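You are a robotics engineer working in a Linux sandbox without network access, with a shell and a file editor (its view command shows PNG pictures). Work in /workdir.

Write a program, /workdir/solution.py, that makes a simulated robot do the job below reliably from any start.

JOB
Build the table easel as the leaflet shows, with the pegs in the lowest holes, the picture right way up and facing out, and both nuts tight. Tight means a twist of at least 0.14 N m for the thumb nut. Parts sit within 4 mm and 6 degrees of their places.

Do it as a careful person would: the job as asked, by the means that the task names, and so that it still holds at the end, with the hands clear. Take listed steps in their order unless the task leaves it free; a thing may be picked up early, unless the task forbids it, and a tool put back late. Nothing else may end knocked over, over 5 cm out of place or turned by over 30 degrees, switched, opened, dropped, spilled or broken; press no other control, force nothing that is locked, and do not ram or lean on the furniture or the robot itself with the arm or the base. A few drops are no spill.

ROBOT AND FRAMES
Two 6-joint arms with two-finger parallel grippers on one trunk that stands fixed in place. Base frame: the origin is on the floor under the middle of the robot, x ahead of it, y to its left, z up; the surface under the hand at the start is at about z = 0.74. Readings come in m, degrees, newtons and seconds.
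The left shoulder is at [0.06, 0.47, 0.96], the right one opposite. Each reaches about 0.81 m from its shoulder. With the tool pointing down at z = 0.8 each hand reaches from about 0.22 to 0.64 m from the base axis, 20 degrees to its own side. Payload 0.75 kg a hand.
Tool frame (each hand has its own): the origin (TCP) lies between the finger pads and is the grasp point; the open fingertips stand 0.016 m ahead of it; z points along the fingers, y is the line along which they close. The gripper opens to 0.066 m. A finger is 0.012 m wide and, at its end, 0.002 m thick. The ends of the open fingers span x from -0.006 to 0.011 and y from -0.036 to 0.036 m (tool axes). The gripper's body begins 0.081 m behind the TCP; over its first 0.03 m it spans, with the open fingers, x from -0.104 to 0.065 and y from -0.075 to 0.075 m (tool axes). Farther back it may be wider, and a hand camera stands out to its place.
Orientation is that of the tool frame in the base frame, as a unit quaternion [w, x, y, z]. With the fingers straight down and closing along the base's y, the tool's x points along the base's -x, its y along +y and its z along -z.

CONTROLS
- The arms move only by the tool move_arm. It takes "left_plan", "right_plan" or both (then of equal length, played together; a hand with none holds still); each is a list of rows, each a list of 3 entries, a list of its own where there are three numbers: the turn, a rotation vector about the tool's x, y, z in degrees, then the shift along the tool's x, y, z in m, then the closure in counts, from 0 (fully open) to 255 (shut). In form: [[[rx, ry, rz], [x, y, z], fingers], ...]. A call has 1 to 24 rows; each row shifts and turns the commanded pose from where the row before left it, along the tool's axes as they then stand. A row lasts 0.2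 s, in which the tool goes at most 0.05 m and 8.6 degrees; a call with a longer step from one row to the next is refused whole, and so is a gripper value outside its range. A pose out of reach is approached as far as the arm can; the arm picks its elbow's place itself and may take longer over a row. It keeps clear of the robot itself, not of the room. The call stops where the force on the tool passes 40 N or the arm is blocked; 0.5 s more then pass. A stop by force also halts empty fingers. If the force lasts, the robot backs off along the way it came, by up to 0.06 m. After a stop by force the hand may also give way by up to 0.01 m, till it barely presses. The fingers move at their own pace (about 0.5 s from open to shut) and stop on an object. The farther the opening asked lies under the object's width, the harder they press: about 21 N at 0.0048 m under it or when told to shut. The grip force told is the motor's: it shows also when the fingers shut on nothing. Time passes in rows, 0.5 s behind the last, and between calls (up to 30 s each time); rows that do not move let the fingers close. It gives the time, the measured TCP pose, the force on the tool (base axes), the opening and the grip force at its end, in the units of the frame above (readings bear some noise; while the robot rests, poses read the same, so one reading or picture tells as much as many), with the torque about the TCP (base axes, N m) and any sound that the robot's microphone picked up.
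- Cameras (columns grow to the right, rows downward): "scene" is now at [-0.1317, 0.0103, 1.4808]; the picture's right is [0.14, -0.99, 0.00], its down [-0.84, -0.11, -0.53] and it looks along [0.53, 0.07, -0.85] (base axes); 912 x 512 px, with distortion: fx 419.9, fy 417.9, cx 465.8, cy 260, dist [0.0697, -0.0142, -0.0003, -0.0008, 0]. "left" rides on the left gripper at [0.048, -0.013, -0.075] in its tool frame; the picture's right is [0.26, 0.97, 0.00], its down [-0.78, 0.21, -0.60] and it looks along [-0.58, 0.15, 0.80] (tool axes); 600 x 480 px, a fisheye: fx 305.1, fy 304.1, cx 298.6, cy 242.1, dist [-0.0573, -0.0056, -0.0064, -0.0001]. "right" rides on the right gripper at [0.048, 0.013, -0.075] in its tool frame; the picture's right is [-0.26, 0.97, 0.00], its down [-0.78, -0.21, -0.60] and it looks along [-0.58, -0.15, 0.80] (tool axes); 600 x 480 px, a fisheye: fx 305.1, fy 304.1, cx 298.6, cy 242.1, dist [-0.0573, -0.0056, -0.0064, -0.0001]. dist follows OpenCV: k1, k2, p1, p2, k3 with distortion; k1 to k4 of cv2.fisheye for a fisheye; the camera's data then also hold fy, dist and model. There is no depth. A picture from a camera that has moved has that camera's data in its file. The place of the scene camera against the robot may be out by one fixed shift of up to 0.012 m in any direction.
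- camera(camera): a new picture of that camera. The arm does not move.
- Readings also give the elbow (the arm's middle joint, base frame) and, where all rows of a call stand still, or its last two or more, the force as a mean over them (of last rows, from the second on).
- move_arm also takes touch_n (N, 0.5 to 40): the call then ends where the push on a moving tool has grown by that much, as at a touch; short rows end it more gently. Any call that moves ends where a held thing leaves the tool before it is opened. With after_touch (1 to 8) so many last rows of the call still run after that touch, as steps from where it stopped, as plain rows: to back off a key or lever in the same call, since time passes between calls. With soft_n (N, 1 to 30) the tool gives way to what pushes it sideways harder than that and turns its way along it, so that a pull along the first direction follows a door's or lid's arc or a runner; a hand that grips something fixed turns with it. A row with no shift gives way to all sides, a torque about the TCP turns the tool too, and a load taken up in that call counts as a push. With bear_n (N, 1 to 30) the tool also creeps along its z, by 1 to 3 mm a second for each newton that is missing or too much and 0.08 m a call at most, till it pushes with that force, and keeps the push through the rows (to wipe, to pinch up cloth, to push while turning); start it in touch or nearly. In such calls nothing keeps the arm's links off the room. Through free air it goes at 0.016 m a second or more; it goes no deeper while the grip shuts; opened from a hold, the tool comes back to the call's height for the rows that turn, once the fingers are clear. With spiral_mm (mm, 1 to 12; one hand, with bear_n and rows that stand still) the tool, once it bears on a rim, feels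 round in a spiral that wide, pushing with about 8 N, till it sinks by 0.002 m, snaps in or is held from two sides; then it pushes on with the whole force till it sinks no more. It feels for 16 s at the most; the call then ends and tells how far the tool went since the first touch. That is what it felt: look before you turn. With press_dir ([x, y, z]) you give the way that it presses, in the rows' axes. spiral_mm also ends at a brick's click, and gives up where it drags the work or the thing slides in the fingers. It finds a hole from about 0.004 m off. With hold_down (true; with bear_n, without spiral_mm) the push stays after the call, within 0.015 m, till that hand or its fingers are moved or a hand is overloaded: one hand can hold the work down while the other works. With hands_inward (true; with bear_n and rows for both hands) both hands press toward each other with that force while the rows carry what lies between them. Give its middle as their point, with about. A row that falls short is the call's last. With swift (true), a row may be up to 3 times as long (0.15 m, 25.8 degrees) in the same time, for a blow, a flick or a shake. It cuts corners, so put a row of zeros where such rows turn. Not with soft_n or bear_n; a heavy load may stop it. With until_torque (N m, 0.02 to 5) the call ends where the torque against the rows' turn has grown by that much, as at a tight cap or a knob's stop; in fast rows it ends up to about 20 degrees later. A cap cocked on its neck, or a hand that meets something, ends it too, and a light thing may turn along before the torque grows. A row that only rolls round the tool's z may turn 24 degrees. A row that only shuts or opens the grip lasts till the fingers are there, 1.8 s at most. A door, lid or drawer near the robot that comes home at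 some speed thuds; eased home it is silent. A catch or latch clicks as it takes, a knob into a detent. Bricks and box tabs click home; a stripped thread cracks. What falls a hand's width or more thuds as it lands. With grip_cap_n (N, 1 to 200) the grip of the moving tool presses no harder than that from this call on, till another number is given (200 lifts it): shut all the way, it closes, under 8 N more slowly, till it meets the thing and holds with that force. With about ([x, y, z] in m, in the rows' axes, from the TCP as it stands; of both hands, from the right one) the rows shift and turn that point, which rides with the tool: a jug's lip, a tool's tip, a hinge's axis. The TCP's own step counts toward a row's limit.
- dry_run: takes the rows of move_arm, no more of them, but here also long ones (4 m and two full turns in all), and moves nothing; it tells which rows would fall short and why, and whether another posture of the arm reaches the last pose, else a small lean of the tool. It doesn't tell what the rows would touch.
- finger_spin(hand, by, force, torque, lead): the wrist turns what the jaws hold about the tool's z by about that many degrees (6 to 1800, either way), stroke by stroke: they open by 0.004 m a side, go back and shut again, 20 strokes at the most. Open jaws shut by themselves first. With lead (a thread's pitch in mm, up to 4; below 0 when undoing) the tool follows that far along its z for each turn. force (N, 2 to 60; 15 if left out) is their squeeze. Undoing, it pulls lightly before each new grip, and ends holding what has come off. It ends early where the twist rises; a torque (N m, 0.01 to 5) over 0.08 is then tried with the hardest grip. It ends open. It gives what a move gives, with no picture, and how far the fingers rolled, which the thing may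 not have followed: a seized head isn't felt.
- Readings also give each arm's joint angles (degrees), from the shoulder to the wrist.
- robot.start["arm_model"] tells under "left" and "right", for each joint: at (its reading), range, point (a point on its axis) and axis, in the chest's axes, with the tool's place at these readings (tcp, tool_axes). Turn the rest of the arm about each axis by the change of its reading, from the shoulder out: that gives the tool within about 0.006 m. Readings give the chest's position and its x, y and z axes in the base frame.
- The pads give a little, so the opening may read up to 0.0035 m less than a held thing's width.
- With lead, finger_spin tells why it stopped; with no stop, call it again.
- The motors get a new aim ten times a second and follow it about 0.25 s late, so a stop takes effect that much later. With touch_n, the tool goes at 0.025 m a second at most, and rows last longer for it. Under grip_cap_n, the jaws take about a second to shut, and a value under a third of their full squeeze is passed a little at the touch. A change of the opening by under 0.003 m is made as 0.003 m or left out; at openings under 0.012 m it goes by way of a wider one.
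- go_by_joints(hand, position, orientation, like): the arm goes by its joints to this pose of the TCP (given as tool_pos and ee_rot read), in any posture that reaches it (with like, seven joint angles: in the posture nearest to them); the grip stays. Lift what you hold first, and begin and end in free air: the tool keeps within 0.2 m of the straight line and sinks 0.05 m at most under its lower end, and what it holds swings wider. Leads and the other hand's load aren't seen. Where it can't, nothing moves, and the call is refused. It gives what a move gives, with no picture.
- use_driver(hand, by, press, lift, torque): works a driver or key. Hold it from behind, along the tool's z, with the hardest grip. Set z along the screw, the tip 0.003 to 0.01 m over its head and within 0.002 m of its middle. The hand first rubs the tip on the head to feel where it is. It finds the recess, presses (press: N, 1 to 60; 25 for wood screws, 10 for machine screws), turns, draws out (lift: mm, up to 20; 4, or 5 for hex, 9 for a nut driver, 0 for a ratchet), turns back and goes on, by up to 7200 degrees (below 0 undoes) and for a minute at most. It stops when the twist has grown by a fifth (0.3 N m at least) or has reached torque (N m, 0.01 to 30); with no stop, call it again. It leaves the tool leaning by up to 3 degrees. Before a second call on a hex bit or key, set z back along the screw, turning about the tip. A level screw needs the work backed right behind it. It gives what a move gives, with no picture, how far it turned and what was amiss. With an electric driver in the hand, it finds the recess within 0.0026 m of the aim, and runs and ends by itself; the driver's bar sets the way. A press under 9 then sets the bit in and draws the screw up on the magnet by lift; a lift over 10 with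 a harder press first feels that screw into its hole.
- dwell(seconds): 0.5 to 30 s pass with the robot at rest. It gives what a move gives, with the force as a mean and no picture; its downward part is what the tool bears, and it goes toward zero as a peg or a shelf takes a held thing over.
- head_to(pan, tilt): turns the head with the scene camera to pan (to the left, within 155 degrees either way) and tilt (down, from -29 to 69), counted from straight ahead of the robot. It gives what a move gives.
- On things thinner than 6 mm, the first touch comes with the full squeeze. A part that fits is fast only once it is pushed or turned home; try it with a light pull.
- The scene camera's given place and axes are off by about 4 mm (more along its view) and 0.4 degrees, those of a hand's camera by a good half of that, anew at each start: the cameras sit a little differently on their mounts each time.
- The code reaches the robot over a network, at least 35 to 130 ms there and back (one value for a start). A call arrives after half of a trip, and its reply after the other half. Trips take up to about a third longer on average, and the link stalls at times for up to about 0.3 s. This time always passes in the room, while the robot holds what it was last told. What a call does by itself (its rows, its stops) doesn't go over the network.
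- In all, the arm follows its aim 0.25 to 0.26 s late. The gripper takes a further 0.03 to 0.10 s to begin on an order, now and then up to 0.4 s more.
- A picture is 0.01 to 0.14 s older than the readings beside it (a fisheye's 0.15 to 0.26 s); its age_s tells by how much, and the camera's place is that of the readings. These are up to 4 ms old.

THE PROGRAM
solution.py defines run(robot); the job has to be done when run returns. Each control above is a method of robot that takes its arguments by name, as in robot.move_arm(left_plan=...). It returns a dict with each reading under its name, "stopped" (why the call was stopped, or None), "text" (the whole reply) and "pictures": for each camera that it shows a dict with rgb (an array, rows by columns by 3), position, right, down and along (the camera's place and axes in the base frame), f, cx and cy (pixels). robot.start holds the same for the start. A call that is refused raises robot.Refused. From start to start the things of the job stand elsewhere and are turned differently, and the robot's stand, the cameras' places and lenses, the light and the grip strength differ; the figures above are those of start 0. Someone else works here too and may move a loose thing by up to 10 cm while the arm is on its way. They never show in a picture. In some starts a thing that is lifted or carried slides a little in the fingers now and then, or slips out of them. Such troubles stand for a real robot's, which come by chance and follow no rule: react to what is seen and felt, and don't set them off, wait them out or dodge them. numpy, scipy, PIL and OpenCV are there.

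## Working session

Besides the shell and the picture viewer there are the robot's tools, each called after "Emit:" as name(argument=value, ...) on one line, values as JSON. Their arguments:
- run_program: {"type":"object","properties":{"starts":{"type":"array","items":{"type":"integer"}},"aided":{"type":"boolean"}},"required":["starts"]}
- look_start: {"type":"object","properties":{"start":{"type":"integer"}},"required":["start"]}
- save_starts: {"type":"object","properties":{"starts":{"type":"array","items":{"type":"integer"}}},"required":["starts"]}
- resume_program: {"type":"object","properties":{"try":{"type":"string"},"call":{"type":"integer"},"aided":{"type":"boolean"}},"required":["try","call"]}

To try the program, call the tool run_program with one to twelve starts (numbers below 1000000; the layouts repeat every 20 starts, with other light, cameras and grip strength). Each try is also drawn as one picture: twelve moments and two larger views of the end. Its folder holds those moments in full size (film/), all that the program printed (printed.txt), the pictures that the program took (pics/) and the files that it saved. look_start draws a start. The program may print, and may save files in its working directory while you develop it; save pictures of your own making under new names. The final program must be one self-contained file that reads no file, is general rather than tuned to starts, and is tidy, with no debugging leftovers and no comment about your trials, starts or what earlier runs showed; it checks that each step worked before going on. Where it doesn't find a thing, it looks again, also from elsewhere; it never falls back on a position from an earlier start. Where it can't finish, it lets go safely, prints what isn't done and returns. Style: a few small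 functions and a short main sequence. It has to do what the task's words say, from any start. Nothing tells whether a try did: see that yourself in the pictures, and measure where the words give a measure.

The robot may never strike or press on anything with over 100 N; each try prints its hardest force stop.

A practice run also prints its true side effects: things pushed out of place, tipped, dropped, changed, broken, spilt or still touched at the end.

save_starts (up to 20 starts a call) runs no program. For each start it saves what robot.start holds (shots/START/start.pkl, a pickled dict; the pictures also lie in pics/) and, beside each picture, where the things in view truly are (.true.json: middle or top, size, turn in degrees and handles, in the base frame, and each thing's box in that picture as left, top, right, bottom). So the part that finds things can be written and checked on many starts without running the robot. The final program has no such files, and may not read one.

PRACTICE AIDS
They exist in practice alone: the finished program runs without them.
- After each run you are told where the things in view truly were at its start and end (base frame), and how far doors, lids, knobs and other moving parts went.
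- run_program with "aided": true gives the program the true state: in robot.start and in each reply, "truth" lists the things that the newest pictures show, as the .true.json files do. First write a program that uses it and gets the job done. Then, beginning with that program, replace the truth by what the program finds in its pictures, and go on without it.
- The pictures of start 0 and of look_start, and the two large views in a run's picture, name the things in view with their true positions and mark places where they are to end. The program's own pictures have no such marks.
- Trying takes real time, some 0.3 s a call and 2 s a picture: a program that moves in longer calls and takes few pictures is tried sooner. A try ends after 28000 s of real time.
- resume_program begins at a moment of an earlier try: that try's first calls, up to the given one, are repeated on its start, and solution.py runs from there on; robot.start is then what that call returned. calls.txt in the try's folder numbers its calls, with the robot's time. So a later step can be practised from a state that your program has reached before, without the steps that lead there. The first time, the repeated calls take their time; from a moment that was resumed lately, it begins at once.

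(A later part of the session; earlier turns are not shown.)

```bash
cd /workdir; cat src/c_see.py src/d_move.py
```

```text
# ---------------------------------------------------------------- estimation

BLURS = (6, 3.5, 2, 1.2)


class Frame:
    """A pose relative to a parent. All frames share one vector of errors and its covariance."""
    every, error, cov = [], np.zeros(0), np.zeros((0, 0))

    def __init__(self, parent, nominal, sigma=0, shape=None):
        self.slot, self.shape = slice(len(Frame.error), len(Frame.error) + 6), shape
        Frame.every.append(self)
        Frame.error, Frame.cov = np.pad(Frame.error, (0, 6)), np.pad(Frame.cov, (0, 6))
        self.put(parent, nominal, sigma)

    def put(self, parent, nominal, sigma):
        self.parent, self.nominal = parent, nominal
        self.forget(0, sigma)

    def lay(self, parent, nominal, sigma):
        """The same, with sigma along the parent's axes and about the shape's middle."""
        self.put(parent, nominal, 0)
        back, middle = nominal[:3, :3].T, self.shape.middle
        root = np.block([[back, np.cross(middle, back.T).T * RAD], [np.zeros((3, 3)), back]]) * sigma
        Frame.cov[self.slot, self.slot] = root @ root.T

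    def rebase(self):
        """Takes the present estimate as the nominal pose."""
        self.nominal = self.nominal @ self.offset
        Frame.error[self.slot] = 0

    def forget(self, kept, sigma=0):
        """Keeps only this share of what is known about the frame's error."""
        kept = np.ones(6) * kept
        Frame.error[self.slot] *= kept
        Frame.cov[self.slot] *= kept[:, None]
        Frame.cov[:, self.slot] *= kept
        self.loosen(np.sqrt(1 - kept ** 2) * sigma)

    def loosen(self, sigma):
        Frame.cov[self.slot, self.slot] += np.diag(np.ones(6) * np.square(sigma))

    @property
    def offset(self):
        return pose(*Frame.error[self.slot].reshape(2, 3))

    @property
    def T(self):
        return (self.parent.T if self.parent else np.eye(4)) @ self.nominal @ self.offset

    def lever(self):
        """The frame's shift (at the world's origin) and spin for a unit of each error."""
        lever = self.parent.lever() if self.parent else np.zeros((6, len(Frame.error)))
        R, origin = self.T[:3, :3], self.T[:3, 3]
        lever[:, self.slot] = np.block([[R, np.cross(origin, R.T).T * RAD], [np.zeros((3, 3)), R]])
        return lever


def planes(placed):
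    """The faces of (shape, pose) pairs in the world, and where each solid's faces begin."""
    solids = [faces @ inv(T) for shape, T in placed for faces in shape.solids]
    return np.vstack(solids).astype(np.float32), np.cumsum([0] + [len(s) for s in solids[:-1]])


def hidden(points, eye, faces, starts):
    """Which points have a solid between them and the eye."""
    a = (faces @ np.r_[eye, 1] + 0.4)[:, None].astype(np.float32)
    b = faces[:, :3] @ points.T.astype(np.float32) + faces[:, 3:] + 0.4
    crossing = a / (a - b + 1e-9)
    enter = np.maximum.reduceat(np.where(a > 0, np.where(b < 0, crossing, 2), 0), starts)
    leave = np.minimum.reduceat(np.where((a <= 0) & (b > 0), crossing, 1), starts)
    return (enter < leave).any(0)


def camera_pose(picture):
    return aimed(np.multiply(picture["position"], 1000), picture["along"], picture["down"])


class View:
    """A picture, with the camera that took it and the robot's links that may block it."""

    def __init__(self, picture, eye, blockers):
        self.picture, self.eye, self.blockers, self.fixed = picture, eye, blockers, None
        self.size = np.array(picture["rgb"].shape[1::-1])

    @cached_property
    def image(self):
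        return cv2.GaussianBlur((self.picture["rgb"].astype(np.float32) / 255) ** 1.8, (0, 0), 0.7)

    @cached_property
    def ridges(self):
        """For each blur and each of eight directions, how much stronger the edges are than around them."""
        gx, gy = (cv2.Sobel(self.image ** 0.6, -1, *order) / 8 for order in ((1, 0), (0, 1)))
        xx, xy, yy = (np.einsum("ijk,ijk->ij", a, b) for a, b in ((gx, gx), (gx, gy), (gy, gy)))
        angles, maps = np.arange(8, dtype=np.float32) * np.pi / 8, {}
        rises = [np.sqrt(abs(xx * c * c + 2 * xy * c * s + yy * s * s)) for c, s in zip(np.cos(angles), np.sin(angles))]
        for blur in BLURS:
            smooth = [cv2.GaussianBlur(250 * rise / (rise + 0.03), (0, 0), blur) for rise in rises]
            maps[blur] = np.stack([(m - cv2.blur(m, (int(5 * blur) * 2 + 1,) * 2)).clip(-127, 127).astype(np.int8) for m in smooth])
        return maps

    def fix(self):
        """Keeps the view usable after the arms have moved."""
        self.fixed = self.eye.T, [(link.shape, link.T) for link in self.blockers]
        return self

    @property
    def T(self):
        return self.fixed[0] if self.fixed else self.eye.T

    def project(self, points):
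        p, (x, y, z) = self.picture, np.moveaxis(at(inv(self.T), points), -1, 0)
        d, r = p["dist"], np.hypot(x, y) + 1e-9
        angle = np.minimum(np.arctan2(r, z), 1.3)
        if p.get("model") == "fisheye":
            scale = angle * np.polyval([*d[::-1], 1], angle ** 2) / r
        else:
            scale = np.tan(angle) * np.polyval([d[4], d[1], d[0], 1], np.tan(angle) ** 2) / r
        return np.stack([p["f"] * x * scale + p["cx"], p["fy"] * y * scale + p["cy"]], -1)

    def shows(self, points, others):
        """Which points are in the picture and not hidden by the robot or the other (shape, pose) pairs."""
        pixels, T = self.project(points), self.T
        ok = ((pixels > 4) & (pixels < self.size - 5)).all(1) & (unit(points - T[:3, 3]) @ T[:3, 2] > 0.55)
        links = self.fixed[1] if self.fixed else [(link.shape, link.T) for link in self.blockers]
        ok[ok] = ~hidden(points[ok], T[:3, 3], *planes(links + others))
        return ok

    def edges(self, bodies, scene):
        """For each body in view, the indices of its visible edge samples. A black one does not show before the robot."""
        others, found = [(body.shape, body.T) for body in scene], {}
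        facing = [np.flatnonzero(body.shape.outline(at(inv(body.T), self.T[:3, 3]))) for body in bodies]
        shown = self.shows(np.vstack([at(b.T, b.shape.points[k]) for b, k in zip(bodies, facing)]), others)
        for body, k, ok in zip(bodies, facing, np.split(shown, np.cumsum([len(k) for k in facing]))):
            if body.shape.black:
                ok &= self.shows(1.6 * at(body.T, body.shape.points[k]) - 0.6 * self.T[:3, 3], [])
            if ok.sum() > 4:
                found[body] = k[ok]
        return found

    def predict(self, body, k):
        """Pixels of edge samples, the edges' normals, and how the pixels move with the errors."""
        T = body.T
        points = at(T, body.shape.points[k])
        pixels = self.project(points)
        slope = np.stack([self.project(points + 0.01 * axis) - pixels for axis in (X, Y, Z)], 2) * 100
        normals = unit(np.einsum("nij,nj->ni", slope, body.shape.along[k] @ T[:3, :3].T))[:, ::-1] * (1, -1)
        lever = body.lever() - (0 if self.fixed else self.eye.lever())
        return pixels, normals, np.concatenate([slope, np.cross(points[:, None], slope) * RAD], 2), lever

    def nearest_edges(self, pixels, normals, reach):
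        """How far along each normal the nearest edge lies, and how clear it is (0 to 1)."""
        across, colours = np.arange(-reach - 1.5, reach + 2)[:, None] * normals[:, None], 0
        for aside in (-1.2, 0, 1.2):
            spots = ((pixels + aside * normals[:, ::-1] * (1, -1))[:, None] + across).astype(np.float32)
            colours = colours + cv2.remap(self.image, spots, None, cv2.INTER_LINEAR, borderMode=cv2.BORDER_REPLICATE) / 3
        rise = norm(np.diff(colours, axis=1), axis=2)
        a, b, c = rise[:, :-2], rise[:, 1:-1], rise[:, 2:]
        offset = np.arange(-reach, reach + 1) + np.clip(0.5 * (a - c) / np.minimum(a - 2 * b + c, -1e-6), -0.5, 0.5)
        contrast = b / (colours[:, 1:-2] + colours[:, 2:-1] + 0.01).mean(2) ** 0.45
        clear = np.where((b >= a) & (b > c) & (contrast > 0.013), contrast / (contrast + 0.045), 0)
        best = np.arange(len(pixels)), (clear * np.exp(-(offset / reach) ** 2)).argmax(1)
        return offset[best], clear[best]

    def edge_strength(self, pixels, normals, blur):
        """How much the edges across these normals stand out at these pixels."""
        direction = np.rint(np.arctan2(normals[..., 1], normals[..., 0]) / np.pi * 8).astype(int) % 8
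        u, v = (np.rint(pixels[..., k].clip(0, self.size[k] - 1)).astype(np.int16) for k in (0, 1))
        return self.ridges[blur][direction, v, u]


def search(views, bodies, scene):
    """Sets the errors to the random draw that best lays the bodies' edges on those in the pictures."""
    prior, basis = Frame.error.copy(), None
    for blur in BLURS + BLURS[-1:]:
        samples = []
        for view in views:
            found = view.edges(bodies, scene)
            share = 350 / len(views) / max(1, sum(map(len, found.values())))
            for body, k in found.items():
                pixels, normals, slope, lever = view.predict(body, rng.permutation(k)[:int(len(k) * share) + 1])
                samples.append((view, pixels, normals, slope @ lever))
        if not samples:
            return
        if basis is None:
            variance, axes = np.linalg.eigh(Frame.cov)
            root, motion = axes * np.sqrt(variance.clip(0)), np.vstack([s[3] for s in samples])
            _, spread, axes = np.linalg.svd(np.vstack(motion @ root) / len(motion) ** 0.5, full_matrices=False)
            if spread[0] < 1.2:
                return
            basis, spread = root @ axes[spread > 0.4].T, spread[spread > 0.4]
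            draws, best = np.zeros((1, len(spread))), 0
        if blur > 2 and blur > spread[0]:
            continue
        jitter = 1.1 if len(draws) == 1 else np.minimum(0.4, 1.3 * blur / spread) * rng.uniform(0.2, 1, (2000, 1))
        noise = rng.normal(size=(8000 if len(draws) == 1 else 2000, len(spread))) * jitter
        draws = np.vstack([draws, draws[rng.integers(len(draws), size=len(noise))] + noise])
        steps = (draws - best).astype(np.float32)
        score = sum(view.edge_strength(np.float32(pixels) + np.tensordot(steps, np.float32(motion @ basis), (1, 2)), normals, blur).sum(1)
                    for view, pixels, normals, motion in samples)
        draws = draws[np.argsort(0.004 * score.max() * (draws ** 2).sum(1) - score)[:20]]
        best = draws[0]
        Frame.error = prior + basis @ best


def fit(views, bodies, scene):
    """Updates all frames from the pictures. Gives each body's share of matched edges and their number."""
    prior = Frame.error.copy()
    search(views, bodies, scene)
    for reach in (4, 3, 2, 2):
        info, pull, tally = 0 * Frame.cov, 0 * prior, {body: np.zeros(2) for body in bodies}
        for view in views:
            for body, k in view.edges(bodies, scene).items():
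                pixels, normals, slope, lever = view.predict(body, k)
                miss, clear = view.nearest_edges(pixels, normals, reach)
                matched = (abs(miss) < reach / 2) & (clear > 0)
                tally[body] += matched.sum(), len(k)
                weight = clear / (1 + (3 * miss / reach) ** 2) * (matched.mean() > 0.3)
                weight *= min(1, 30 / (weight.sum() + 1e-9)) / (reach / 4) ** 2
                rows = np.einsum("ni,nij->nj", normals, slope)
                info += lever.T @ (rows.T * weight @ rows) @ lever
                pull += lever.T @ (rows.T @ (weight * miss))
        cov = np.linalg.solve(np.eye(len(prior)) + Frame.cov @ info, Frame.cov)
        Frame.error = prior + cov @ (pull + info @ (Frame.error - prior))
    Frame.cov = (cov + cov.T) / 2
    return {body: (hits / max(n, 1), n) for body, (hits, n) in tally.items()}


def refit(views, bodies, scene, doubts):
    """Fits bodies whose frames may have moved by these sigmas or, if that fits clearly better, by some times more.
    Gives their matched share; a poor match changes nothing."""
    start, results = (Frame.error.copy(), Frame.cov.copy()), []
    for scale in (1, 3, 8):
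        Frame.error, Frame.cov = map(np.copy, start)
        for frame, sigma in doubts:
            frame.loosen(np.multiply(sigma, scale))
        prior = Frame.error.copy(), Frame.cov.copy()
        shares, counts = np.transpose(list(fit(views, bodies, scene).values()))
        share = (shares @ counts + 6) / (counts.sum() + 10)
        if scale == 1 or share > 0.68:
            results.append((share - 0.04 * scale ** 0.5, share, (Frame.error, Frame.cov) if share > 0.45 else prior))
        if share > 0.76 or not doubts:
            break
    _, share, (Frame.error, Frame.cov) = max(results, key=lambda result: result[0])
    return share
# ---------------------------------------------------------------- the arms

WOBBLE = (0.6, 0.6, 0.6, 0.12, 0.12, 0.12)
SWING = np.array([9, 9, 7, 4, 5, 3])
OPEN, PAD = 66.0, np.array([3.8, 0, 16.4])


class Obstacles:
    """A snapshot of (shape, pose) pairs to keep clear of."""

    def __init__(self, placed):
        self.faces, self.starts = planes(placed)
        self.points = np.vstack([at(T, shape.probes) for shape, T in placed]).astype(np.float32)

    def gap(self, placed):
        """The least distance to these (shape, pose) pairs, up to 30 mm."""
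        points = np.vstack([at(T, shape.probes) for shape, T in placed]).astype(np.float32)
        near = self.points[((self.points > points.min(0) - 30) & (self.points < points.max(0) + 30)).all(1)]
        return min(np.maximum.reduceat(faces[:, :3] @ spots.T + faces[:, 3:], starts).min(initial=30)
                   for spots, (faces, starts) in ((points, (self.faces, self.starts)), (near, planes(placed))))


def slack(q):
    """How many degrees the joints are from their limits and the palm from the forearm. A straight elbow is unsteady."""
    return min((q - LOW).min(), (HIGH - q).min(), HIGH[4] + 25 * np.cos(q[5] * RAD) - q[4], (q[2] - 14) / 5)


class Arm:
    def __init__(self, cell, name, side):
        self.cell, self.name, self.side = cell, name, side
        self.mount = pose((60, 470 * side, 960))
        self.links = [Frame(None, self.mount, (5, 5, 2, 0.1, 0.1, 0))]
        for (_, axis), sigma, shape in zip(LINKS, (1.5, 0.8, 0.8, 4, 2, 2), (None, UPPER_ARM, FOREARM, None, None, None)):
            self.links.append(Frame(self.links[-1], pose(), np.r_[0, 0, 0, axis * sigma], shape))
        self.hand = Frame(self.links[-1], pose(), WOBBLE, PALM)
        self.jaws = [Frame(self.hand, pose(), 0, shape) for shape in FINGERS + KNUCKLES]
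        self.bulk = [self.links[2], self.links[3], self.hand] + self.jaws
        self.q, self.held, self.opening, self.trim = np.zeros(6), None, OPEN, np.zeros((2, 6))
        self.strained = False
        self.read(cell.robot.start)
        seat = inv(self.hand.T) @ camera_pose(cell.robot.start["pictures"][name])
        self.eye = Frame(self.hand, seat, (2.5, 2.5, 2.5, 0.25, 0.25, 0.25))
        self.clasp = Frame(self.hand, pose(PAD - Z * 5))
        self.stalk = Frame(self.hand, pose(Y * seat[1, 3]), 0, STALK)

    def read(self, reply):
        """Takes over the readings; the tool's position refines the rounded joint angles."""
        self.angles = reply[self.name + "_joint angles"]
        q = np.delete(self.angles, 2) * np.where([1, 0, 0, 1, 0, 1], -self.side, 1)
        poses = chain(self.mount, q)
        J, miss = jacobian(poses, poses[-1][:3, 3])[0], np.multiply(reply[self.name + "_tool_pos"], 1000) - poses[-1][:3, 3]
        q = q + J.T @ np.linalg.solve(J @ J.T + 20 * np.eye(3), miss)
        self.hand.forget(np.exp(-norm(q - self.q) / 40), WOBBLE)
        self.q, self.width = q, reply[self.name + "_grip_width"] * 1000
        self.torque = reply[self.name + "_wrist_torque"]
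        for link, (offset, axis), angle in zip(self.links[1:], LINKS, q):
            link.nominal = pose(offset, axis * angle)
        for jaw, side in zip(self.jaws, (1, -1, 1, -1)):
            jaw.nominal = pose(Y * side * self.width / 2)

    @property
    def bias(self):
        """What the joints' true angles have over their readings."""
        return np.array([Frame.error[link.slot][3:].sum() for link in self.links[1:]])

    def solve(self, T):
        """The joint readings at which the tool truly has this pose, or None."""
        q = inverse(inv(self.links[0].T) @ T @ inv(self.hand.offset))
        return None if q is None or slack(q - self.bias) < 0 else q - self.bias

    def posture(self, T):
        q = self.solve(T)
        if q is None:
            raise Trouble(f"the {self.name} arm does not reach")
        return q

    def tool(self, q):
        return chain(self.links[0].T, q + self.bias)[-1] @ self.hand.offset

    def drift(self, T):
        """How far the tool is reckoned to be from where it is read, at this pose."""
        return (self.tool(inverse(inv(self.mount) @ T)) - T)[:3, 3]

    def grasper(self, T, width):
        """The (shape, pose) pairs of the hand at this pose and opening."""
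        jaws = [(jaw.shape, T @ pose(Y * side * width / 2)) for jaw, side in zip(self.jaws, (1, -1, 1, -1))]
        return [(PALM, T), (STALK, T @ self.stalk.nominal)] + jaws

    def body(self, q, width, cargo=()):
        """The same with the forearm, at these readings, and with (shape, pose) pairs given in the tool's frame."""
        poses = chain(self.links[0].T, q + self.bias)
        T = poses[-1] @ self.hand.offset
        return [(FOREARM, poses[2])] + self.grasper(T, width) + [(shape, T @ load) for shape, load in cargo]

    @property
    def load(self):
        """The held part's pose in the tool's frame."""
        return inv(self.hand.T) @ self.held.T

    def pivoted(self, angle):
        """The same after the part has pivoted between the pads."""
        return self.clasp.nominal @ turn(Y * angle) @ inv(self.clasp.nominal) @ self.load

    @property
    def cargo(self):
        """The room that the held part takes up."""
        return [(self.held.shape, self.pivoted(angle)) for angle in (-7, 7) if self.held]

    def lead(self, q, way):
        """How far the aim has to lie ahead of joints that move this way, for their sag and friction."""
        poses = chain(pose(), q * (0, 1, 1, 1, 1, 1))
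        weight = 0.008 * poses[2][0, 3] + 0.011 * at(poses[5], -Z * 140)[0]
        sag = np.array([0, -0.15 * weight, -0.1, 0, 0, 0])
        friction = np.array([0.15, 0.15 + 0.17 * abs(weight), 0.4, 0.25, 0.25, 0.25])
        return sag + self.trim[0] + way * (friction + self.trim[1])

    def anchor(self):
        """Commands the present pose outright, so that the aim from which the rows count is known."""
        T = chain(self.mount, self.q + self.lead(self.q, np.zeros(6)))[-1]
        position, (x, y, z, w) = T[:3, 3].round(1), Rotation.from_matrix(T[:3, :3]).as_quat().round(4)
        self.aim = pose(position, Rotation.from_quat([x, y, z, w]).as_rotvec() / RAD)
        with suppress(self.cell.robot.Refused):
            self.cell.note(self.cell.robot.go_by_joints(hand=self.name, position=(position / 1000).tolist(),
                                                        orientation=[w, x, y, z], like=self.angles))

    def rows_to(self, q, way):
        """Rows that bring the aim there; they are rounded as the robot rounds them."""
        goal, rows = chain(self.mount, q + self.lead(q, way))[-1], []
        step = inv(self.aim) @ goal
        for left in range(int(max(norm(step[:3, 3]) / 45, norm(spin_of(step)) / 8)) + 1, 0, -1):
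            step = inv(self.aim) @ goal
            spin, shift = (spin_of(step) / left).round(2), (step[:3, 3] / left).round(1)
            self.aim = self.aim @ pose(shift, spin)
            rows.append([spin.tolist(), (shift / 1000).tolist(), self.closure])
        return rows

    @property
    def closure(self):
        return int(np.clip(round(255 * (1 - self.opening / OPEN)), 0, 255))

    def send(self, rows, **options):
        for first in range(0, len(rows), 24):
            reply = {"stopped": "refused"}
            with suppress(self.cell.robot.Refused):
                reply = self.cell.note(self.cell.robot.move_arm(**{self.name + "_plan": rows[first:first + 24]}, **options))
            if reply["stopped"] or any(words in reply["text"] for words in ("now the measured", "out of reach")):
                self.aim = chain(self.mount, self.q)[-1]
                raise Trouble(f"the {self.name} arm fell short: {reply['stopped'] or 'out of reach'}")

    def drive(self, path, learn=False):
        """Follows joint waypoints, one for each row. With learn, the way is free and the miss trims the lead."""
        rows, last, way = [], self.q, np.zeros(6)
        for q in path:
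            moving = abs(q - last) * SWING > 0.3
            new = np.where(moving, np.sign(q - last), way)
            if len(path) > 1 and new[1] != way[1]:
                rows += self.rows_to(last, new)
            last, way = np.where(moving, q, last), new
            rows += self.rows_to(last, way)
        self.strained = True
        self.send(rows)
        if learn:
            miss = np.clip(last - self.q, -0.6, 0.6) * 0.2
            self.trim = np.clip(self.trim * 0.97 + [miss * abs(way), miss * way], -0.8, 0.8)

    def follow(self, poses, learn=False):
        self.drive([self.posture(T) for T in poses], learn)

    def slide(self, T, pace=8, learn=False):
        self.follow(line(self.hand.T, T, pace), learn)

    def nudge(self, T, point, learn=False):
        """A short move of this point of the tool. The shoulder sticks and slips, so the other joints stand in for it."""
        q = self.posture(T)
        if norm(at(T, point) - at(self.hand.T, point)) > 12:
            return self.slide(T, 5, learn)
        poses = chain(self.mount, q)
        shift, spin = jacobian(poses, at(poses[-1], point))
        J = np.vstack([shift, spin * 0.3])
        spared = np.insert(np.linalg.lstsq(np.delete(J, 1, 1), J[:, 1], rcond=None)[0], 1, -1) * (q[1] - self.q[1])
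        self.drive([q + spared * (norm(spin @ spared) < 1 and abs(spared).max() < 3)], learn)

    def settle(self, T, point, within, tries=6):
        """Moves the tool through free air till this point of it is where the pose would have it."""
        for _ in range(tries):
            if norm(at(self.hand.T, point) - at(T, point)) < within and norm(spin_of(inv(T) @ self.hand.T)) < 1.2:
                return
            self.nudge(T, point, learn=True)

    def press(self, T, way, depth):
        """Aims at a pose with the soft joints strained, so that the fingertips bear along way on what they touch."""
        q = self.posture(T)
        poses = chain(self.mount, q)
        J = jacobian(poses, at(poses[-1], PAD))[0]
        self.drive([q + J.T @ way * depth / norm(J.T @ way) ** 2])

    def rest(self):
        """Takes the strain off the joints, so that they do not creep."""
        if self.strained:
            self.strained = False
            self.send(self.rows_to(self.q, np.zeros(6)))

    def grip(self, opening, force=200):
        self.opening = opening
        self.send([[[0, 0, 0], [0, 0, 0], self.closure]], grip_cap_n=force)

    def hold(self, part, grasp):
        """Takes the part as gripped. The pads centre and square it; only along them may it be off the planned grasp."""
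        miss, self.held = inv(self.clasp.nominal) @ inv(self.hand.T) @ part.T @ grasp @ self.clasp.nominal, part
        self.clasp.forget(0, (0.3, 0.3, 0.3, 0.6, 0.3, 0.6))
        part.put(self.clasp, pose(miss[:3, 3] * (1, 0, 1), spin_of(miss) * Y) @ inv(grasp @ self.clasp.nominal), 0)

    def route(self, goal):
        """Joint waypoints of a free way to the goal, from two random trees. A held part stays over the table."""
        obstacles, cargo = self.cell.obstacles(self, self.held), self.cargo
        ends = [(q, obstacles.gap(self.body(q, self.width, cargo))) for q in (self.q, goal)]

        def inset(q):
            return at(self.tool(q) @ cargo[0][1], cargo[0][0].middle)[0] - self.cell.brink if cargo else 0

        def free(a, b):
            for q in rng.permutation(np.linspace(a, b, int(norm((b - a) * SWING) / 14) + 2)[1:]):
                margin = min([16] + [gap - 2 + norm((q - end) * SWING) / 12 for end, gap in ends])
                if slack(q) < least_slack or inset(q) < least_inset or obstacles.gap(self.body(q, self.width, cargo)) < margin:
                    return False
            return True

        least_slack, least_inset = min(0, slack(self.q)), min(0, inset(self.q), inset(goal)) - 25
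        trees, path = ([[self.q]], [[goal]]), [self.q, goal] if free(self.q, goal) else None
        for attempt in range(0 if path else 600):
            own, other = trees[attempt % 2], trees[1 - attempt % 2]
            stem = drawn(own)
            q = stem[-1] + rng.random() * 0.5 * (other[0][0] - stem[-1]) + rng.normal((0, -40, -20, 0, 0, 0), 70) / SWING
            if free(stem[-1], q):
                own.append(stem + [q])
                twig = min(other, key=lambda t: norm((t[-1] - q) * SWING))
                if free(q, twig[-1]):
                    path = (own[-1] + twig[::-1])[::-1 if attempt % 2 else 1]
                    break
        if not path:
            raise Trouble(f"no free way for the {self.name} arm")
        for k in range(len(path) - 2, 0, -1):
            if free(path[k - 1], path[k + 1]):
                del path[k]
        return path

    def travel(self, goal):
        path, pace = self.route(goal), 22 if self.held else 32
        self.drive([q for a, b in zip(path, path[1:]) for q in np.linspace(a, b, int(norm((b - a) * SWING) / pace) + 2)[1:]])
        self.drive([goal], learn=True)

    def visit(self, goals):
        """Goes to the first of these postures to which there is a way."""
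        for goal in goals[:4]:
            with suppress(Trouble):
                return self.travel(goal)
```

```bash
cd /workdir; cat src/e_world.py src/f_find.py src/g_plan.py
```

```text
# ---------------------------------------------------------------- the work place

PLATFORM = Shape([box((-200, 182), (-700, 700), (600, 835))] + pair(drum(85, 836, 930, 8) + X * 60, 470), spacing=25)
SURROUNDINGS = Shape([box((-200, 600), (-900, 700), (-60, -9)), box((205, 315), (-255, -115), (-9, 18)),
                      box((-200, 200), (-900, -470), (-9, 70)), box((-500, 600), (670, 800), (-9, 700)),
                      box((480, 600), (-900, 700), (-9, 700)), box((-100, 600), (-900, 700), (660, 700)),
                      np.vstack([box((180, 450), (-50, 520), [-9]), box((235, 450), (-50, 520), [265])])], spacing=25)
SNUG = (0.6, 0.6, 0.2, 0.2, 0.2, 0.3)


class Cell:
    """The robot and what it knows of the things before it."""

    def __init__(self, robot):
        self.robot, self.lenses = robot, robot.start["pictures"]
        self.left, self.right = self.arms = Arm(self, "left", 1), Arm(self, "right", -1)
        self.head = Frame(None, camera_pose(self.lenses["scene"]), (6, 6, 6, 0.35, 0.35, 0.35))
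        self.platform = Frame(None, pose(), 0, PLATFORM)
        self.board = board = Frame(None, pose((420, 0, 749)), (70, 50, 1, 0, 0, 2), BOARD)
        self.base = Frame(board, pose(X * 30), SNUG, BASE)
        self.stand = Frame(self.base, BEAM @ pose(-Z * MORTISE_DEPTH))
        self.uprights = [Frame(board, pose((125, y, 20), -Y * 90), 0.3, UPRIGHT) for y in (165, 215)]
        self.pegs = [Frame(board, pose((35.5, y, 27.8), -Y * 94), (0.4, 0.4, 0.6, 1, 1.5, 0), PEG) for y in (287, 343)]
        self.clamp = Frame(board, pose((-3.5, -265, 9.5)), SNUG, CLAMP)
        self.canvas = Frame(board, pose((125, -265, 0)), SNUG, CANVAS)
        self.scene = [board, self.base, self.clamp, self.canvas] + self.uprights + self.pegs
        self.ledge, self.rail, self.pot, *self.nuts = [
            Frame(board, pose((x, y, 0)), 0, shape)
            for shape, x, y in [(LEDGE, -100, -265), (RAIL, 60, -265), (POT, 0, 340)] + [(NUT, -50, 340)] * 2]
        self.homes, self.matches, self.taken_from, self.views = {}, {}, [], []

    def note(self, reply):
        for arm in self.arms:
            arm.read(reply)
        return reply

    @property
    def easel(self):
        return [part for part in self.scene if part.parent in (self.base, self.stand, *self.uprights)]

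    @property
    def holder(self):
        return next((arm for arm in self.arms if arm.held), None)

    @property
    def brink(self):
        """The least x at which a thing that falls stays on the table."""
        return self.board.T[0, 3] - 120

    @property
    def strays(self):
        """The loose parts whose edges have lately not been where they should be."""
        return [part for part, (hits, count) in self.matches.items() if hits < 0.38 * (count - 40) and not part.shape.black
                and part in self.scene and part.parent is self.board and part is not self.base]

    def other(self, arm):
        return self.right if arm is self.left else self.left

    def obstacles(self, arm, *ignored, also=()):
        """What this arm has to keep clear of; with no arm, only the things."""
        things = self.scene + [self.platform] + (self.other(arm).bulk + [self.other(arm).stalk] if arm else [])
        return Obstacles([(t.shape, t.T) for t in things if t not in ignored] + [(SURROUNDINGS, self.board.T), *also])

    def view(self, arm=None):
        """A new picture from an arm's camera or from the head."""
        name = arm.name if arm else "scene"
        picture = self.robot.camera(camera=name)["pictures"][name]
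        blockers = self.left.bulk + self.right.bulk + [a.stalk for a in self.arms if a is not arm] + [self.platform]
        return View(picture, arm.eye if arm else self.head, blockers)

    def look(self, arms, *groups):
        """Takes pictures with these arms; fits these (bodies, doubts) in turn, then all the other things."""
        for arm in arms:
            arm.rest()
        views = [self.view(arm) for arm in arms]
        shares = [refit(views, bodies, self.scene, doubts) for bodies, doubts in groups]
        others = fit(views, [b for b in self.scene if not any(b in bodies for bodies, _ in groups)], self.scene)
        self.matches = {body: self.matches.get(body, 0) * (0.7 if count else 1) + np.multiply((share, 1), count)
                        for body, (share, count) in others.items()}
        self.views = [view.fix() for view in views]
        self.platform.nominal = pose(self.right.drift(aimed((250, -250, 790), -Z, X)))
        return shares

    def viewpoints(self, arm, point, distances, obstacles, margin, count, side=None):
        """Free postures from which the arm's camera has the point in the clear part of its picture, with their views."""
        seat, found = inv(arm.hand.T) @ arm.eye.T, []
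        side, spread = (Z * 0.4 + unit(arm.mount[:3, 3] - point) * 0.7, 0.8) if side is None else (side, 0.15)
        sight = inv(aimed(seat[:3, 3], (-0.33, -seat[1, 3] / 130, 0.94), Y))
        for _ in range(150 * count):
            back = unit(rng.normal(side, spread))
            q = arm.solve(aimed(point + back * rng.uniform(*distances), rng.normal(-back, 0.12), rng.normal(size=3)) @ sight)
            if back[2] > -0.1 and q is not None and slack(q) > 4 and obstacles.gap(arm.body(q, OPEN)) > margin:
                view = View(self.lenses[arm.name], None, None)
                view.fixed = arm.tool(q) @ seat, [p for p in arm.body(q, OPEN) if p[0] is not STALK] + [(b.shape, b.T) for b in self.other(arm).bulk]
                found.append((q, view))
                if len(found) == count:
                    break
        return found

    def park(self, arm):
        home = arm.posture(aimed((290, 490 * arm.side, 1010), (0.1, 0, -1), Y))
        if abs(arm.q - home).max() > 4:
            arm.travel(home)




# ---------------------------------------------------------------- finding things

FLAT = np.zeros(3)
RESTS = {LEDGE: [(FLAT, 0), (Y * 169, 18.8), (-Y * 90, 36.8)],
         CLAMP: [(FLAT, 9.5), (Y * 7, 2.5), (Y * 180, 13.5), (-Y * 90, 33)],
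         RAIL: [(FLAT, 0), (FLAT, 9), (Y * 90, 11)],
         CANVAS: [(FLAT, 0)],
         POT: [(FLAT, 0), (Y * 87, 21)],
         PEG: [(Y * 78.4, 7.8), (X * 180, 18)],
         NUT: [(FLAT, 0), (X * 180, 15), (Y * 90, 13.5)],
         UPRIGHT: [(spin, height) for spin in (Y * 90, np.full(3, 69.28)) for height in (8, 20)]}


def guesses(cell, shape, views, centre, reach):
    """Resting poses round the centre (in the board's frame), the likeliest first."""
    board, found, steps = cell.board.T, [], np.arange(-reach, reach + 1, 5.0)
    spots = np.array([(x, y, -9 * (abs(x) > 165 or abs(y) > 405)) for x in steps + centre[0] for y in steps + centre[1]])
    for spin, height in RESTS[shape]:
        round_ = shape in (POT, NUT, PEG) and not spin[1]
        for yaw in [0] if round_ else np.arange(0, 360, np.clip(500 / np.ptp(shape.corners, axis=0).max(), 4, 20)):
            T, score = pose(Z * height, Z * yaw) @ turn(spin), 0
            T = pose(-at(T, shape.middle) * (1, 1, 0)) @ T
            for view in views:
                k = np.flatnonzero(shape.outline(at(inv(board @ pose((*centre[:2], 0)) @ T), view.T[:3, 3])))
                k = k[np.linspace(0, len(k) - 1, 40).astype(int)]
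                points = at(board, at(T, shape.points[k]) + spots[:, None])
                pixels = view.project(points)
                along = view.project(points + shape.along[k] @ (board @ T)[:3, :3].T) - pixels
                score += view.edge_strength(pixels, along[..., ::-1] * (1, -1), 2).mean(1)
            found += [(score[k], pose(spots[k]) @ T) for k in np.argsort(-score)[:40 if round_ else 3]]
    return [T for _, T in sorted(found, key=lambda f: -f[0])]


def meadow(cell, views, T):
    """How much greener than its top the bottom of a canvas's front looks at this pose; a little if it does not show."""
    others, tints = [(body.shape, body.T) for body in cell.scene], []
    for heights in ((18, 26, 34), (93, 101, 109)):
        points = at(T, box([-7.7], range(-75, 76, 10), heights))
        colours = [view.picture["rgb"][int(v), int(u)] for view in views if unit(points[24] - view.T[:3, 3]) @ T[:3, 0] > 0.3
                   for u, v in view.project(points[view.shows(points, others)])]
        if len(colours) < 20:
            return 0.4
        tints.append(np.log(np.median(colours, 0) + 1) @ (-1, 2, -1))
    return tints[0] - tints[1]


def orient_canvas(cell, views):
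    """Tells the canvas's front and bottom by the meadow in its picture."""
    canvas = cell.canvas
    flips = [canvas.T @ flip for flip in (pose(), turn(Z * 180), pose(Z * 127, X * 180), pose(Z * 127, Y * 180))]
    log('meadow',[round(meadow(cell,views,T),2) for T in flips])
    T = max(flips, key=lambda T: meadow(cell, views, T) + 0.01 * (T[0, 0] + T[2, 2]))
    canvas.lay(cell.board, inv(cell.board.T) @ T, SNUG)


def dark(views, point):
    """Whether the point looks dark in one of the pictures."""
    pixels = [view.project(point).clip(0, view.size - 1).astype(int) for view in views]
    return any(view.image[v, u].mean() < 0.7 * view.image.mean() for view, (u, v) in zip(views, pixels))


def locate(cell, part, views, centre, reach):
    """Tries to make out a part round the centre, lying flat or else tilted, and puts it in the scene."""
    shape, tried, best = part.shape, [], (0.58 if part.shape.black else 0.66, None, None)
    obstacles, board = cell.obstacles(None, cell.board), Obstacles([(BOARD, cell.board.T)])
    tilt = 14 if shape in (POT, NUT, PEG) else 3
    for T in guesses(cell, shape, views, centre, reach):
        if len(tried) == 8:
            break
        if shape.black and not dark(views, at(cell.board.T @ T, Z * 9)):
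            continue
        alike = any(norm(at(T, shape.corners) - at(old, shape.corners), axis=1).max() < 12 for old in tried)
        taken = any(norm(at(other.T, other.shape.middle) - at(cell.board.T @ T, shape.middle)) < 18 for other in cell.scene[1:])
        if not alike and not taken and obstacles.gap([(shape, cell.board.T @ pose(Z * 4) @ T)]) > -5:
            tried.append(T)
            for sigma, doubt in (((4, 4, 0.5, 0.5, 0.5, 3), 0), ((4, 4, 4, tilt, tilt, 3), 0.06)):
                part.lay(cell.board, T, sigma)
                share, count = fit(views, [part], cell.scene + [part])[part]
                score = share * count / (count + 25) - doubt + 0.1 * min(0, board.gap([(shape, part.T)]) + 2)
                if score > best[0]:
                    best = score, inv(cell.board.T) @ part.T, np.minimum(sigma, (1.5,) * 3 + (3, 3, 1))
    if best[1] is not None:
        part.lay(cell.board, *best[1:])
        fit(views, [part], cell.scene + [part])
        cell.scene.append(part)
        if part is cell.canvas:
            orient_canvas(cell, views)
    log('locate',names(cell)[part],round(best[0],2),six(inv(cell.board.T)@part.T))
    return part in cell.scene


def seek(cell, part, centre, reach):
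    """Looks for a part round the centre from ever new sides."""
    if part in cell.scene:
        cell.scene.remove(part)
    point, views, last = at(cell.board.T, (*centre[:2], 0)), [], inv(cell.board.T) @ part.T
    arm = min((a for a in cell.arms if not a.held), key=lambda a: norm(a.mount[:3, 3] - point))
    spots = point + rng.uniform(-reach, reach, (300, 3)) * (1, 1, 0) + Z * 8
    worth, others = np.exp(-(norm(spots - point, axis=1) / reach) ** 2), [(b.shape, b.T) for b in cell.scene]
    cell.park(cell.other(arm))
    arm.grip(OPEN)
    for _ in range(6):
        choice = cell.viewpoints(arm, rng.choice(spots, p=worth / worth.sum()), (190, 330), cell.obstacles(arm), 29, 25)
        ranked = sorted(choice, key=lambda c: -worth @ c[1].shows(spots, others) * (c[1].T[2, 3] > 900)
                        * min([norm(c[1].T[:3, 3] - view.T[:3, 3]) for view in views] + [120]))
        arm.visit([q for q, _ in ranked])
        cell.look([arm])
        views += cell.views
        worth = worth * np.where(views[-1].shows(spots, others), 0.5, 1)
        if len(views) > 1 and locate(cell, part, views[-3:], centre, reach):
            return
    part.put(cell.board, last, 0)
    raise Trouble("it is not to be found")


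def calibrate(cell, arm):
    """Looks at the board from six unlike postures, which shows the arm's true geometry."""
    been, views = [], []
    for y, distances in zip((130, 200, 60, 300, 20, 260), [(330, 380)] * 2 + [(220, 320)] * 4):
        choice = cell.viewpoints(arm, at(cell.board.T, Y * y * arm.side), distances, cell.obstacles(arm), 29, 25)
        ranked = sorted(choice, key=lambda c: -min([norm(c[0] - old) for old in been] + [60]) * (c[1].T[2, 2] < -0.4)
                        * sum(map(len, c[1].edges(cell.scene, cell.scene).values())) ** 0.5)
        arm.visit([q for q, _ in ranked])
        been.append(arm.q)
        cell.look([arm], (arm.jaws[:2], []))
        views += cell.views
    return views


def survey(cell):
    """Calibrates the arms and finds the parts that have no fixed place on the board."""
    fit([cell.view()], cell.scene, cell.scene)
    for arm in cell.arms:
        arm.anchor()
        cell.park(arm)
    loose = {cell.left: [(cell.pot, 150)] + [(nut, 130) for nut in cell.nuts], cell.right: [(cell.ledge, 70), (cell.rail, 70)]}
    for arm, parts in loose.items():
        views = calibrate(cell, arm)
        for part, reach in parts:
            centre = part.nominal[:3, 3]
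            views.sort(key=lambda view: -unit(at(inv(view.T) @ cell.board.T, centre))[2])
            if not locate(cell, part, views[:4], centre, reach):
                with suppress(Trouble):
                    seek(cell, part, centre, reach)
        cell.park(arm)
    orient_canvas(cell, views)
    cell.homes = {part: inv(cell.board.T) @ part.T for part in cell.scene}


# ---------------------------------------------------------------- planning

Grasp = namedtuple("Grasp", "T width cost")
LIFT, HOPELESS = Z * 40, 1000


def pinches(points, closing, toward, leans, width, reach, sides=(1, -1), cost=0):
    """Grasps as tool poses in a part's frame. The fingertips pass the point by reach; the middle is best."""
    return [Grasp(aimed(point, at(turn(closing * lean), toward), closing * side) @ pose(Z * reach - PAD), width,
                  cost + abs(point[1]) / 30) for point, lean, side in product(points, leans, sides)]


TILTS, SLANTS = np.r_[-75:76:15, -52, 52, -67, 67], (-30, 0, 30)
GRASPS = {
    BASE: pinches([at(BEAM, -Z * 12)], BEAM[:3, 0], -BEAM[:3, 2], range(-45, 46, 15), 40, 4),
    UPRIGHT: [g for closing, toward, side in ((Y, X, -1), (X, Y, 1))
              for g in pinches([Z * 100, Z * 135], closing, toward, range(-45, 46, 15), 16, 5, [side])],
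    PEG: pinches([Z * 11], Y, -Z, np.arange(0, 91, 7.5), 16, 4) + pinches([-Z * 16], Y, Z, (0, 20, 40), 5.9, 4, cost=5),
    POT: pinches([Z * 34], Y, -Z, range(0, 61, 15), 45.5, 5) + pinches([Z * 30], Y, -Z, range(75, 121, 15), 45.5, 5, cost=2),
    NUT: pinches([Z * 11], Y, -Z, range(0, 91, 6), 27.5, 4) + pinches([Z * 8], Y, Z, range(0, 61, 20), 27.5, 3, cost=5),
    LEDGE: pinches(box([-10.3], range(-90, 91, 15), [9]), X, -Z, TILTS, 53, 3)
    + pinches(box([-10.3], (-45, 0, 45), [10]), unit(X - Z * 0.12), -Z - X * 0.12, [0], 53, 3, cost=3)
    + pinches(box([-10.3], (-25, 25), [7]), X, Z, SLANTS, 53, 3, cost=8)
    + pinches(box([5], (-25, 25), [8]), Z, -X, SLANTS, 16, 4, cost=8),
    CLAMP: pinches(box([-8.5], range(-75, 76, 15), [7]), X, -Z, TILTS, 49, 3)
    + pinches(box([-8.5], (-25, 25), [6]), X, Z, SLANTS, 49, 3, cost=8)
    + pinches(box([5], (-25, 25), [6.75]), Z, -X, SLANTS, 13.5, 4, cost=8),
    RAIL: pinches(box([0], range(-70, 71, 14), [7]), X, -Z, TILTS, 22, 3) + pinches([Z * 6], Z, X, TILTS, 12, 4),
    CANVAS: pinches(box([0], (-80, -25, 0, 25, 80), [112]), X, -Z, TILTS, 15, 4)
    + pinches([Z * 15], X, Z, SLANTS, 15, 4, cost=8),
}
ROUND = [turn(Z * angle) for angle in range(0, 360, 15)]
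ALIKE = {UPRIGHT: ROUND[::12], PEG: ROUND, POT: ROUND, NUT: ROUND, LEDGE: ROUND[:1], CLAMP: ROUND[:1], CANVAS: ROUND[:1],
         BASE: ROUND[:1], RAIL: ROUND[::12] + [T @ pose(Z * 12, X * 180) for T in ROUND[::12]]}


def best_turn(arm, obstacles, shape, grasp, T, way):
    """The cost of a grasp at a part that is at T and moves by way, and the cheapest of the part's symmetries."""
    options, best = [], (np.inf, None)
    for S in ALIKE[shape]:
        tool = T @ S @ grasp.T
        if arm.solve(tool) is not None:
            postures = [arm.solve(P) for P in (tool, tool @ pose(-Z * 35), pose(way / 2) @ tool, pose(way) @ tool)]
            if all(q is not None for q in postures):
                options.append((40 / (min(map(slack, postures)) + 1), S, postures))
    for cost, S, postures in sorted(options, key=lambda option: option[0]):
        worst = 0
        for q in postures:
            if cost + worst < best[0]:
                body = arm.body(q, grasp.width + 9)
                bulk, jaws = obstacles.gap(body[:3]), obstacles.gap(body[3:])
                worst = max(worst, 50 / bulk + 10 / jaws if min(bulk / 2, jaws) > 1.5 else np.inf)
        if cost + worst < best[0]:
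            best = cost + worst, S
    return best


def way_out(obstacles, part):
    """The straight move that frees a part: lengthwise if it sticks in or on something, else up."""
    axis = part.T[:3, 2]

    def gap(length):
        return obstacles.gap([(part.shape, pose(axis * length) @ part.T)])

    if gap(0) > -2 or (axis[2] < 0.9 and part.shape is not PEG):
        return LIFT
    return axis * next((length for length in range(32, 240, 8) if gap(length) > 5 or part.shape is PEG), 32)


def meeting(obstacles, shape, giving, taking):
    """The cost of passing a part from one (arm, grasp) to another, and the pose in the air where that is done."""
    (giver, first), (taker, second) = giving, taking
    best, brink = (np.inf, None), giver.cell.brink
    hands = Obstacles(giver.grasper(first.T, first.width + 12) + giver.grasper(first.T @ pose(-Z * 20), first.width + 12))
    gap = min(hands.gap(taker.grasper(second.T @ pose(-Z * back), second.width + 16)) for back in (0, 20))
    for _ in range(40 if gap > 7 else 0):
        wanted = [rng.normal((0.4, -0.8 * arm.side, -0.3), 0.35) for arm in (giver, taker)]
        spot, axes = rng.uniform((max(240, brink), -130, 880), (470, 130, 1130)), [first.T[:3, 2], rng.normal(second.T[:3, 2], 0.2)]
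        T = aimed(spot, np.subtract(*wanted), np.add(*wanted)) @ inv(aimed(first.T[:3, 3], np.subtract(*axes), np.add(*axes)))
        postures = [(arm, arm.solve(T @ grasp.T @ pose(-Z * back))) for arm, grasp in ((giver, first), (taker, second)) for back in (0, 40)]
        if all(q is not None for _, q in postures):
            x, _, z = at(T, shape.middle)
            cost = 60 / (min(slack(q) for _, q in postures) + 1) + 20 / gap + max(0, brink - x) / 10 + (z - 900) / 100
            if cost < best[0] and all(obstacles.gap(arm.body(q, OPEN) + [(shape, T)]) > 25 for arm, q in postures):
                best = cost, T
    return best


def handovers(picks, places, shape, copies):
    """Chains of (arm, grasp) from a pick to a place, cheapest first: from hand to hand, or else there and back."""
    def priced(chains, count):
        options = [(sum(grasp.cost + 8 for _, grasp in legs) - 8 + rng.random(), legs) for legs in chains]
        return sorted(options, key=lambda option: option[0])[:count]

    def turned(grasp):
        return [grasp._replace(T=S @ grasp.T) for S in ALIKE[shape]]

    def best(options, arm):
        return sorted((grasp for (user, _), grasp in options.items() if user is arm), key=lambda grasp: grasp.cost)

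    once, twice, spares = [], [], [turned(grasp._replace(cost=grasp.cost + 5)) for grasp in GRASPS[shape]]
    for arm in dict.fromkeys(arm for arm, _ in picks):
        other, firsts, lasts = arm.cell.other(arm), best(picks, arm), best(places, arm)
        once += [[(arm, first), (other, last)] for first, place in product(firsts, best(places, other)) for last in turned(place)]
        twice += [[(arm, drawn(firsts[:8])), (other, drawn(drawn(spares))), (arm, drawn(turned(drawn(lasts[:8]))))]
                  for _ in range(800 * bool(lasts))]
    return sorted(priced(once * copies, 3000) + priced(twice, 800), key=lambda option: option[0])


def plan(cell, part, goal, way):
    """How to get a part to its goal: the cost, a chain of (arm, grasp), and the poses where the part is passed on.
    A hopeless plan only picks the part up."""
    shape, obstacles, picks, places = part.shape, cell.obstacles(None, part), {}, {}
    holder, out = cell.holder, way_out(obstacles, part)
    if holder:
        picks[holder, None] = grasp = Grasp(inv(holder.load), holder.width, 0)
        cost, S = best_turn(holder, obstacles, shape, grasp, goal, way)
        if S is not None:
            return cost, [(holder, grasp)], []
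    for arm, (k, grasp) in product(cell.arms, enumerate(GRASPS[shape])):
        cost, S = (0, None) if holder else best_turn(arm, obstacles, shape, grasp, part.T, out)
        if S is not None:
            picks[arm, k] = Grasp(S @ grasp.T, grasp.width, cost + grasp.cost)
        cost, S = best_turn(arm, obstacles, shape, grasp, goal, way)
        if S is not None:
            places[arm, k] = grasp._replace(cost=cost + grasp.cost)
    plans = [(grasp.cost + places[key].cost, [(key[0], grasp)], []) for key, grasp in picks.items() if key in places]
    for tried, (cost, legs) in enumerate(handovers(picks, places, shape, 4 if holder else 1)):
        if plans and (tried > 300 or cost > min(option[0] for option in plans)):
            break
        spots = []
        for giving, taking in zip(legs, legs[1:]):
            extra, T = meeting(obstacles, shape, giving, taking) if cost < np.inf else (0, None)
            cost, spots = cost + extra, spots + [T]
        if cost < np.inf:
            plans.append((cost, legs, spots))
    if not holder:
        plans += [(HOPELESS + grasp.cost + 5 * rng.random(), [(arm, grasp)], []) for (arm, _), grasp in picks.items()]
    if not plans:
        raise Trouble("no grasp serves")
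    return min(plans, key=lambda option: option[0])
```

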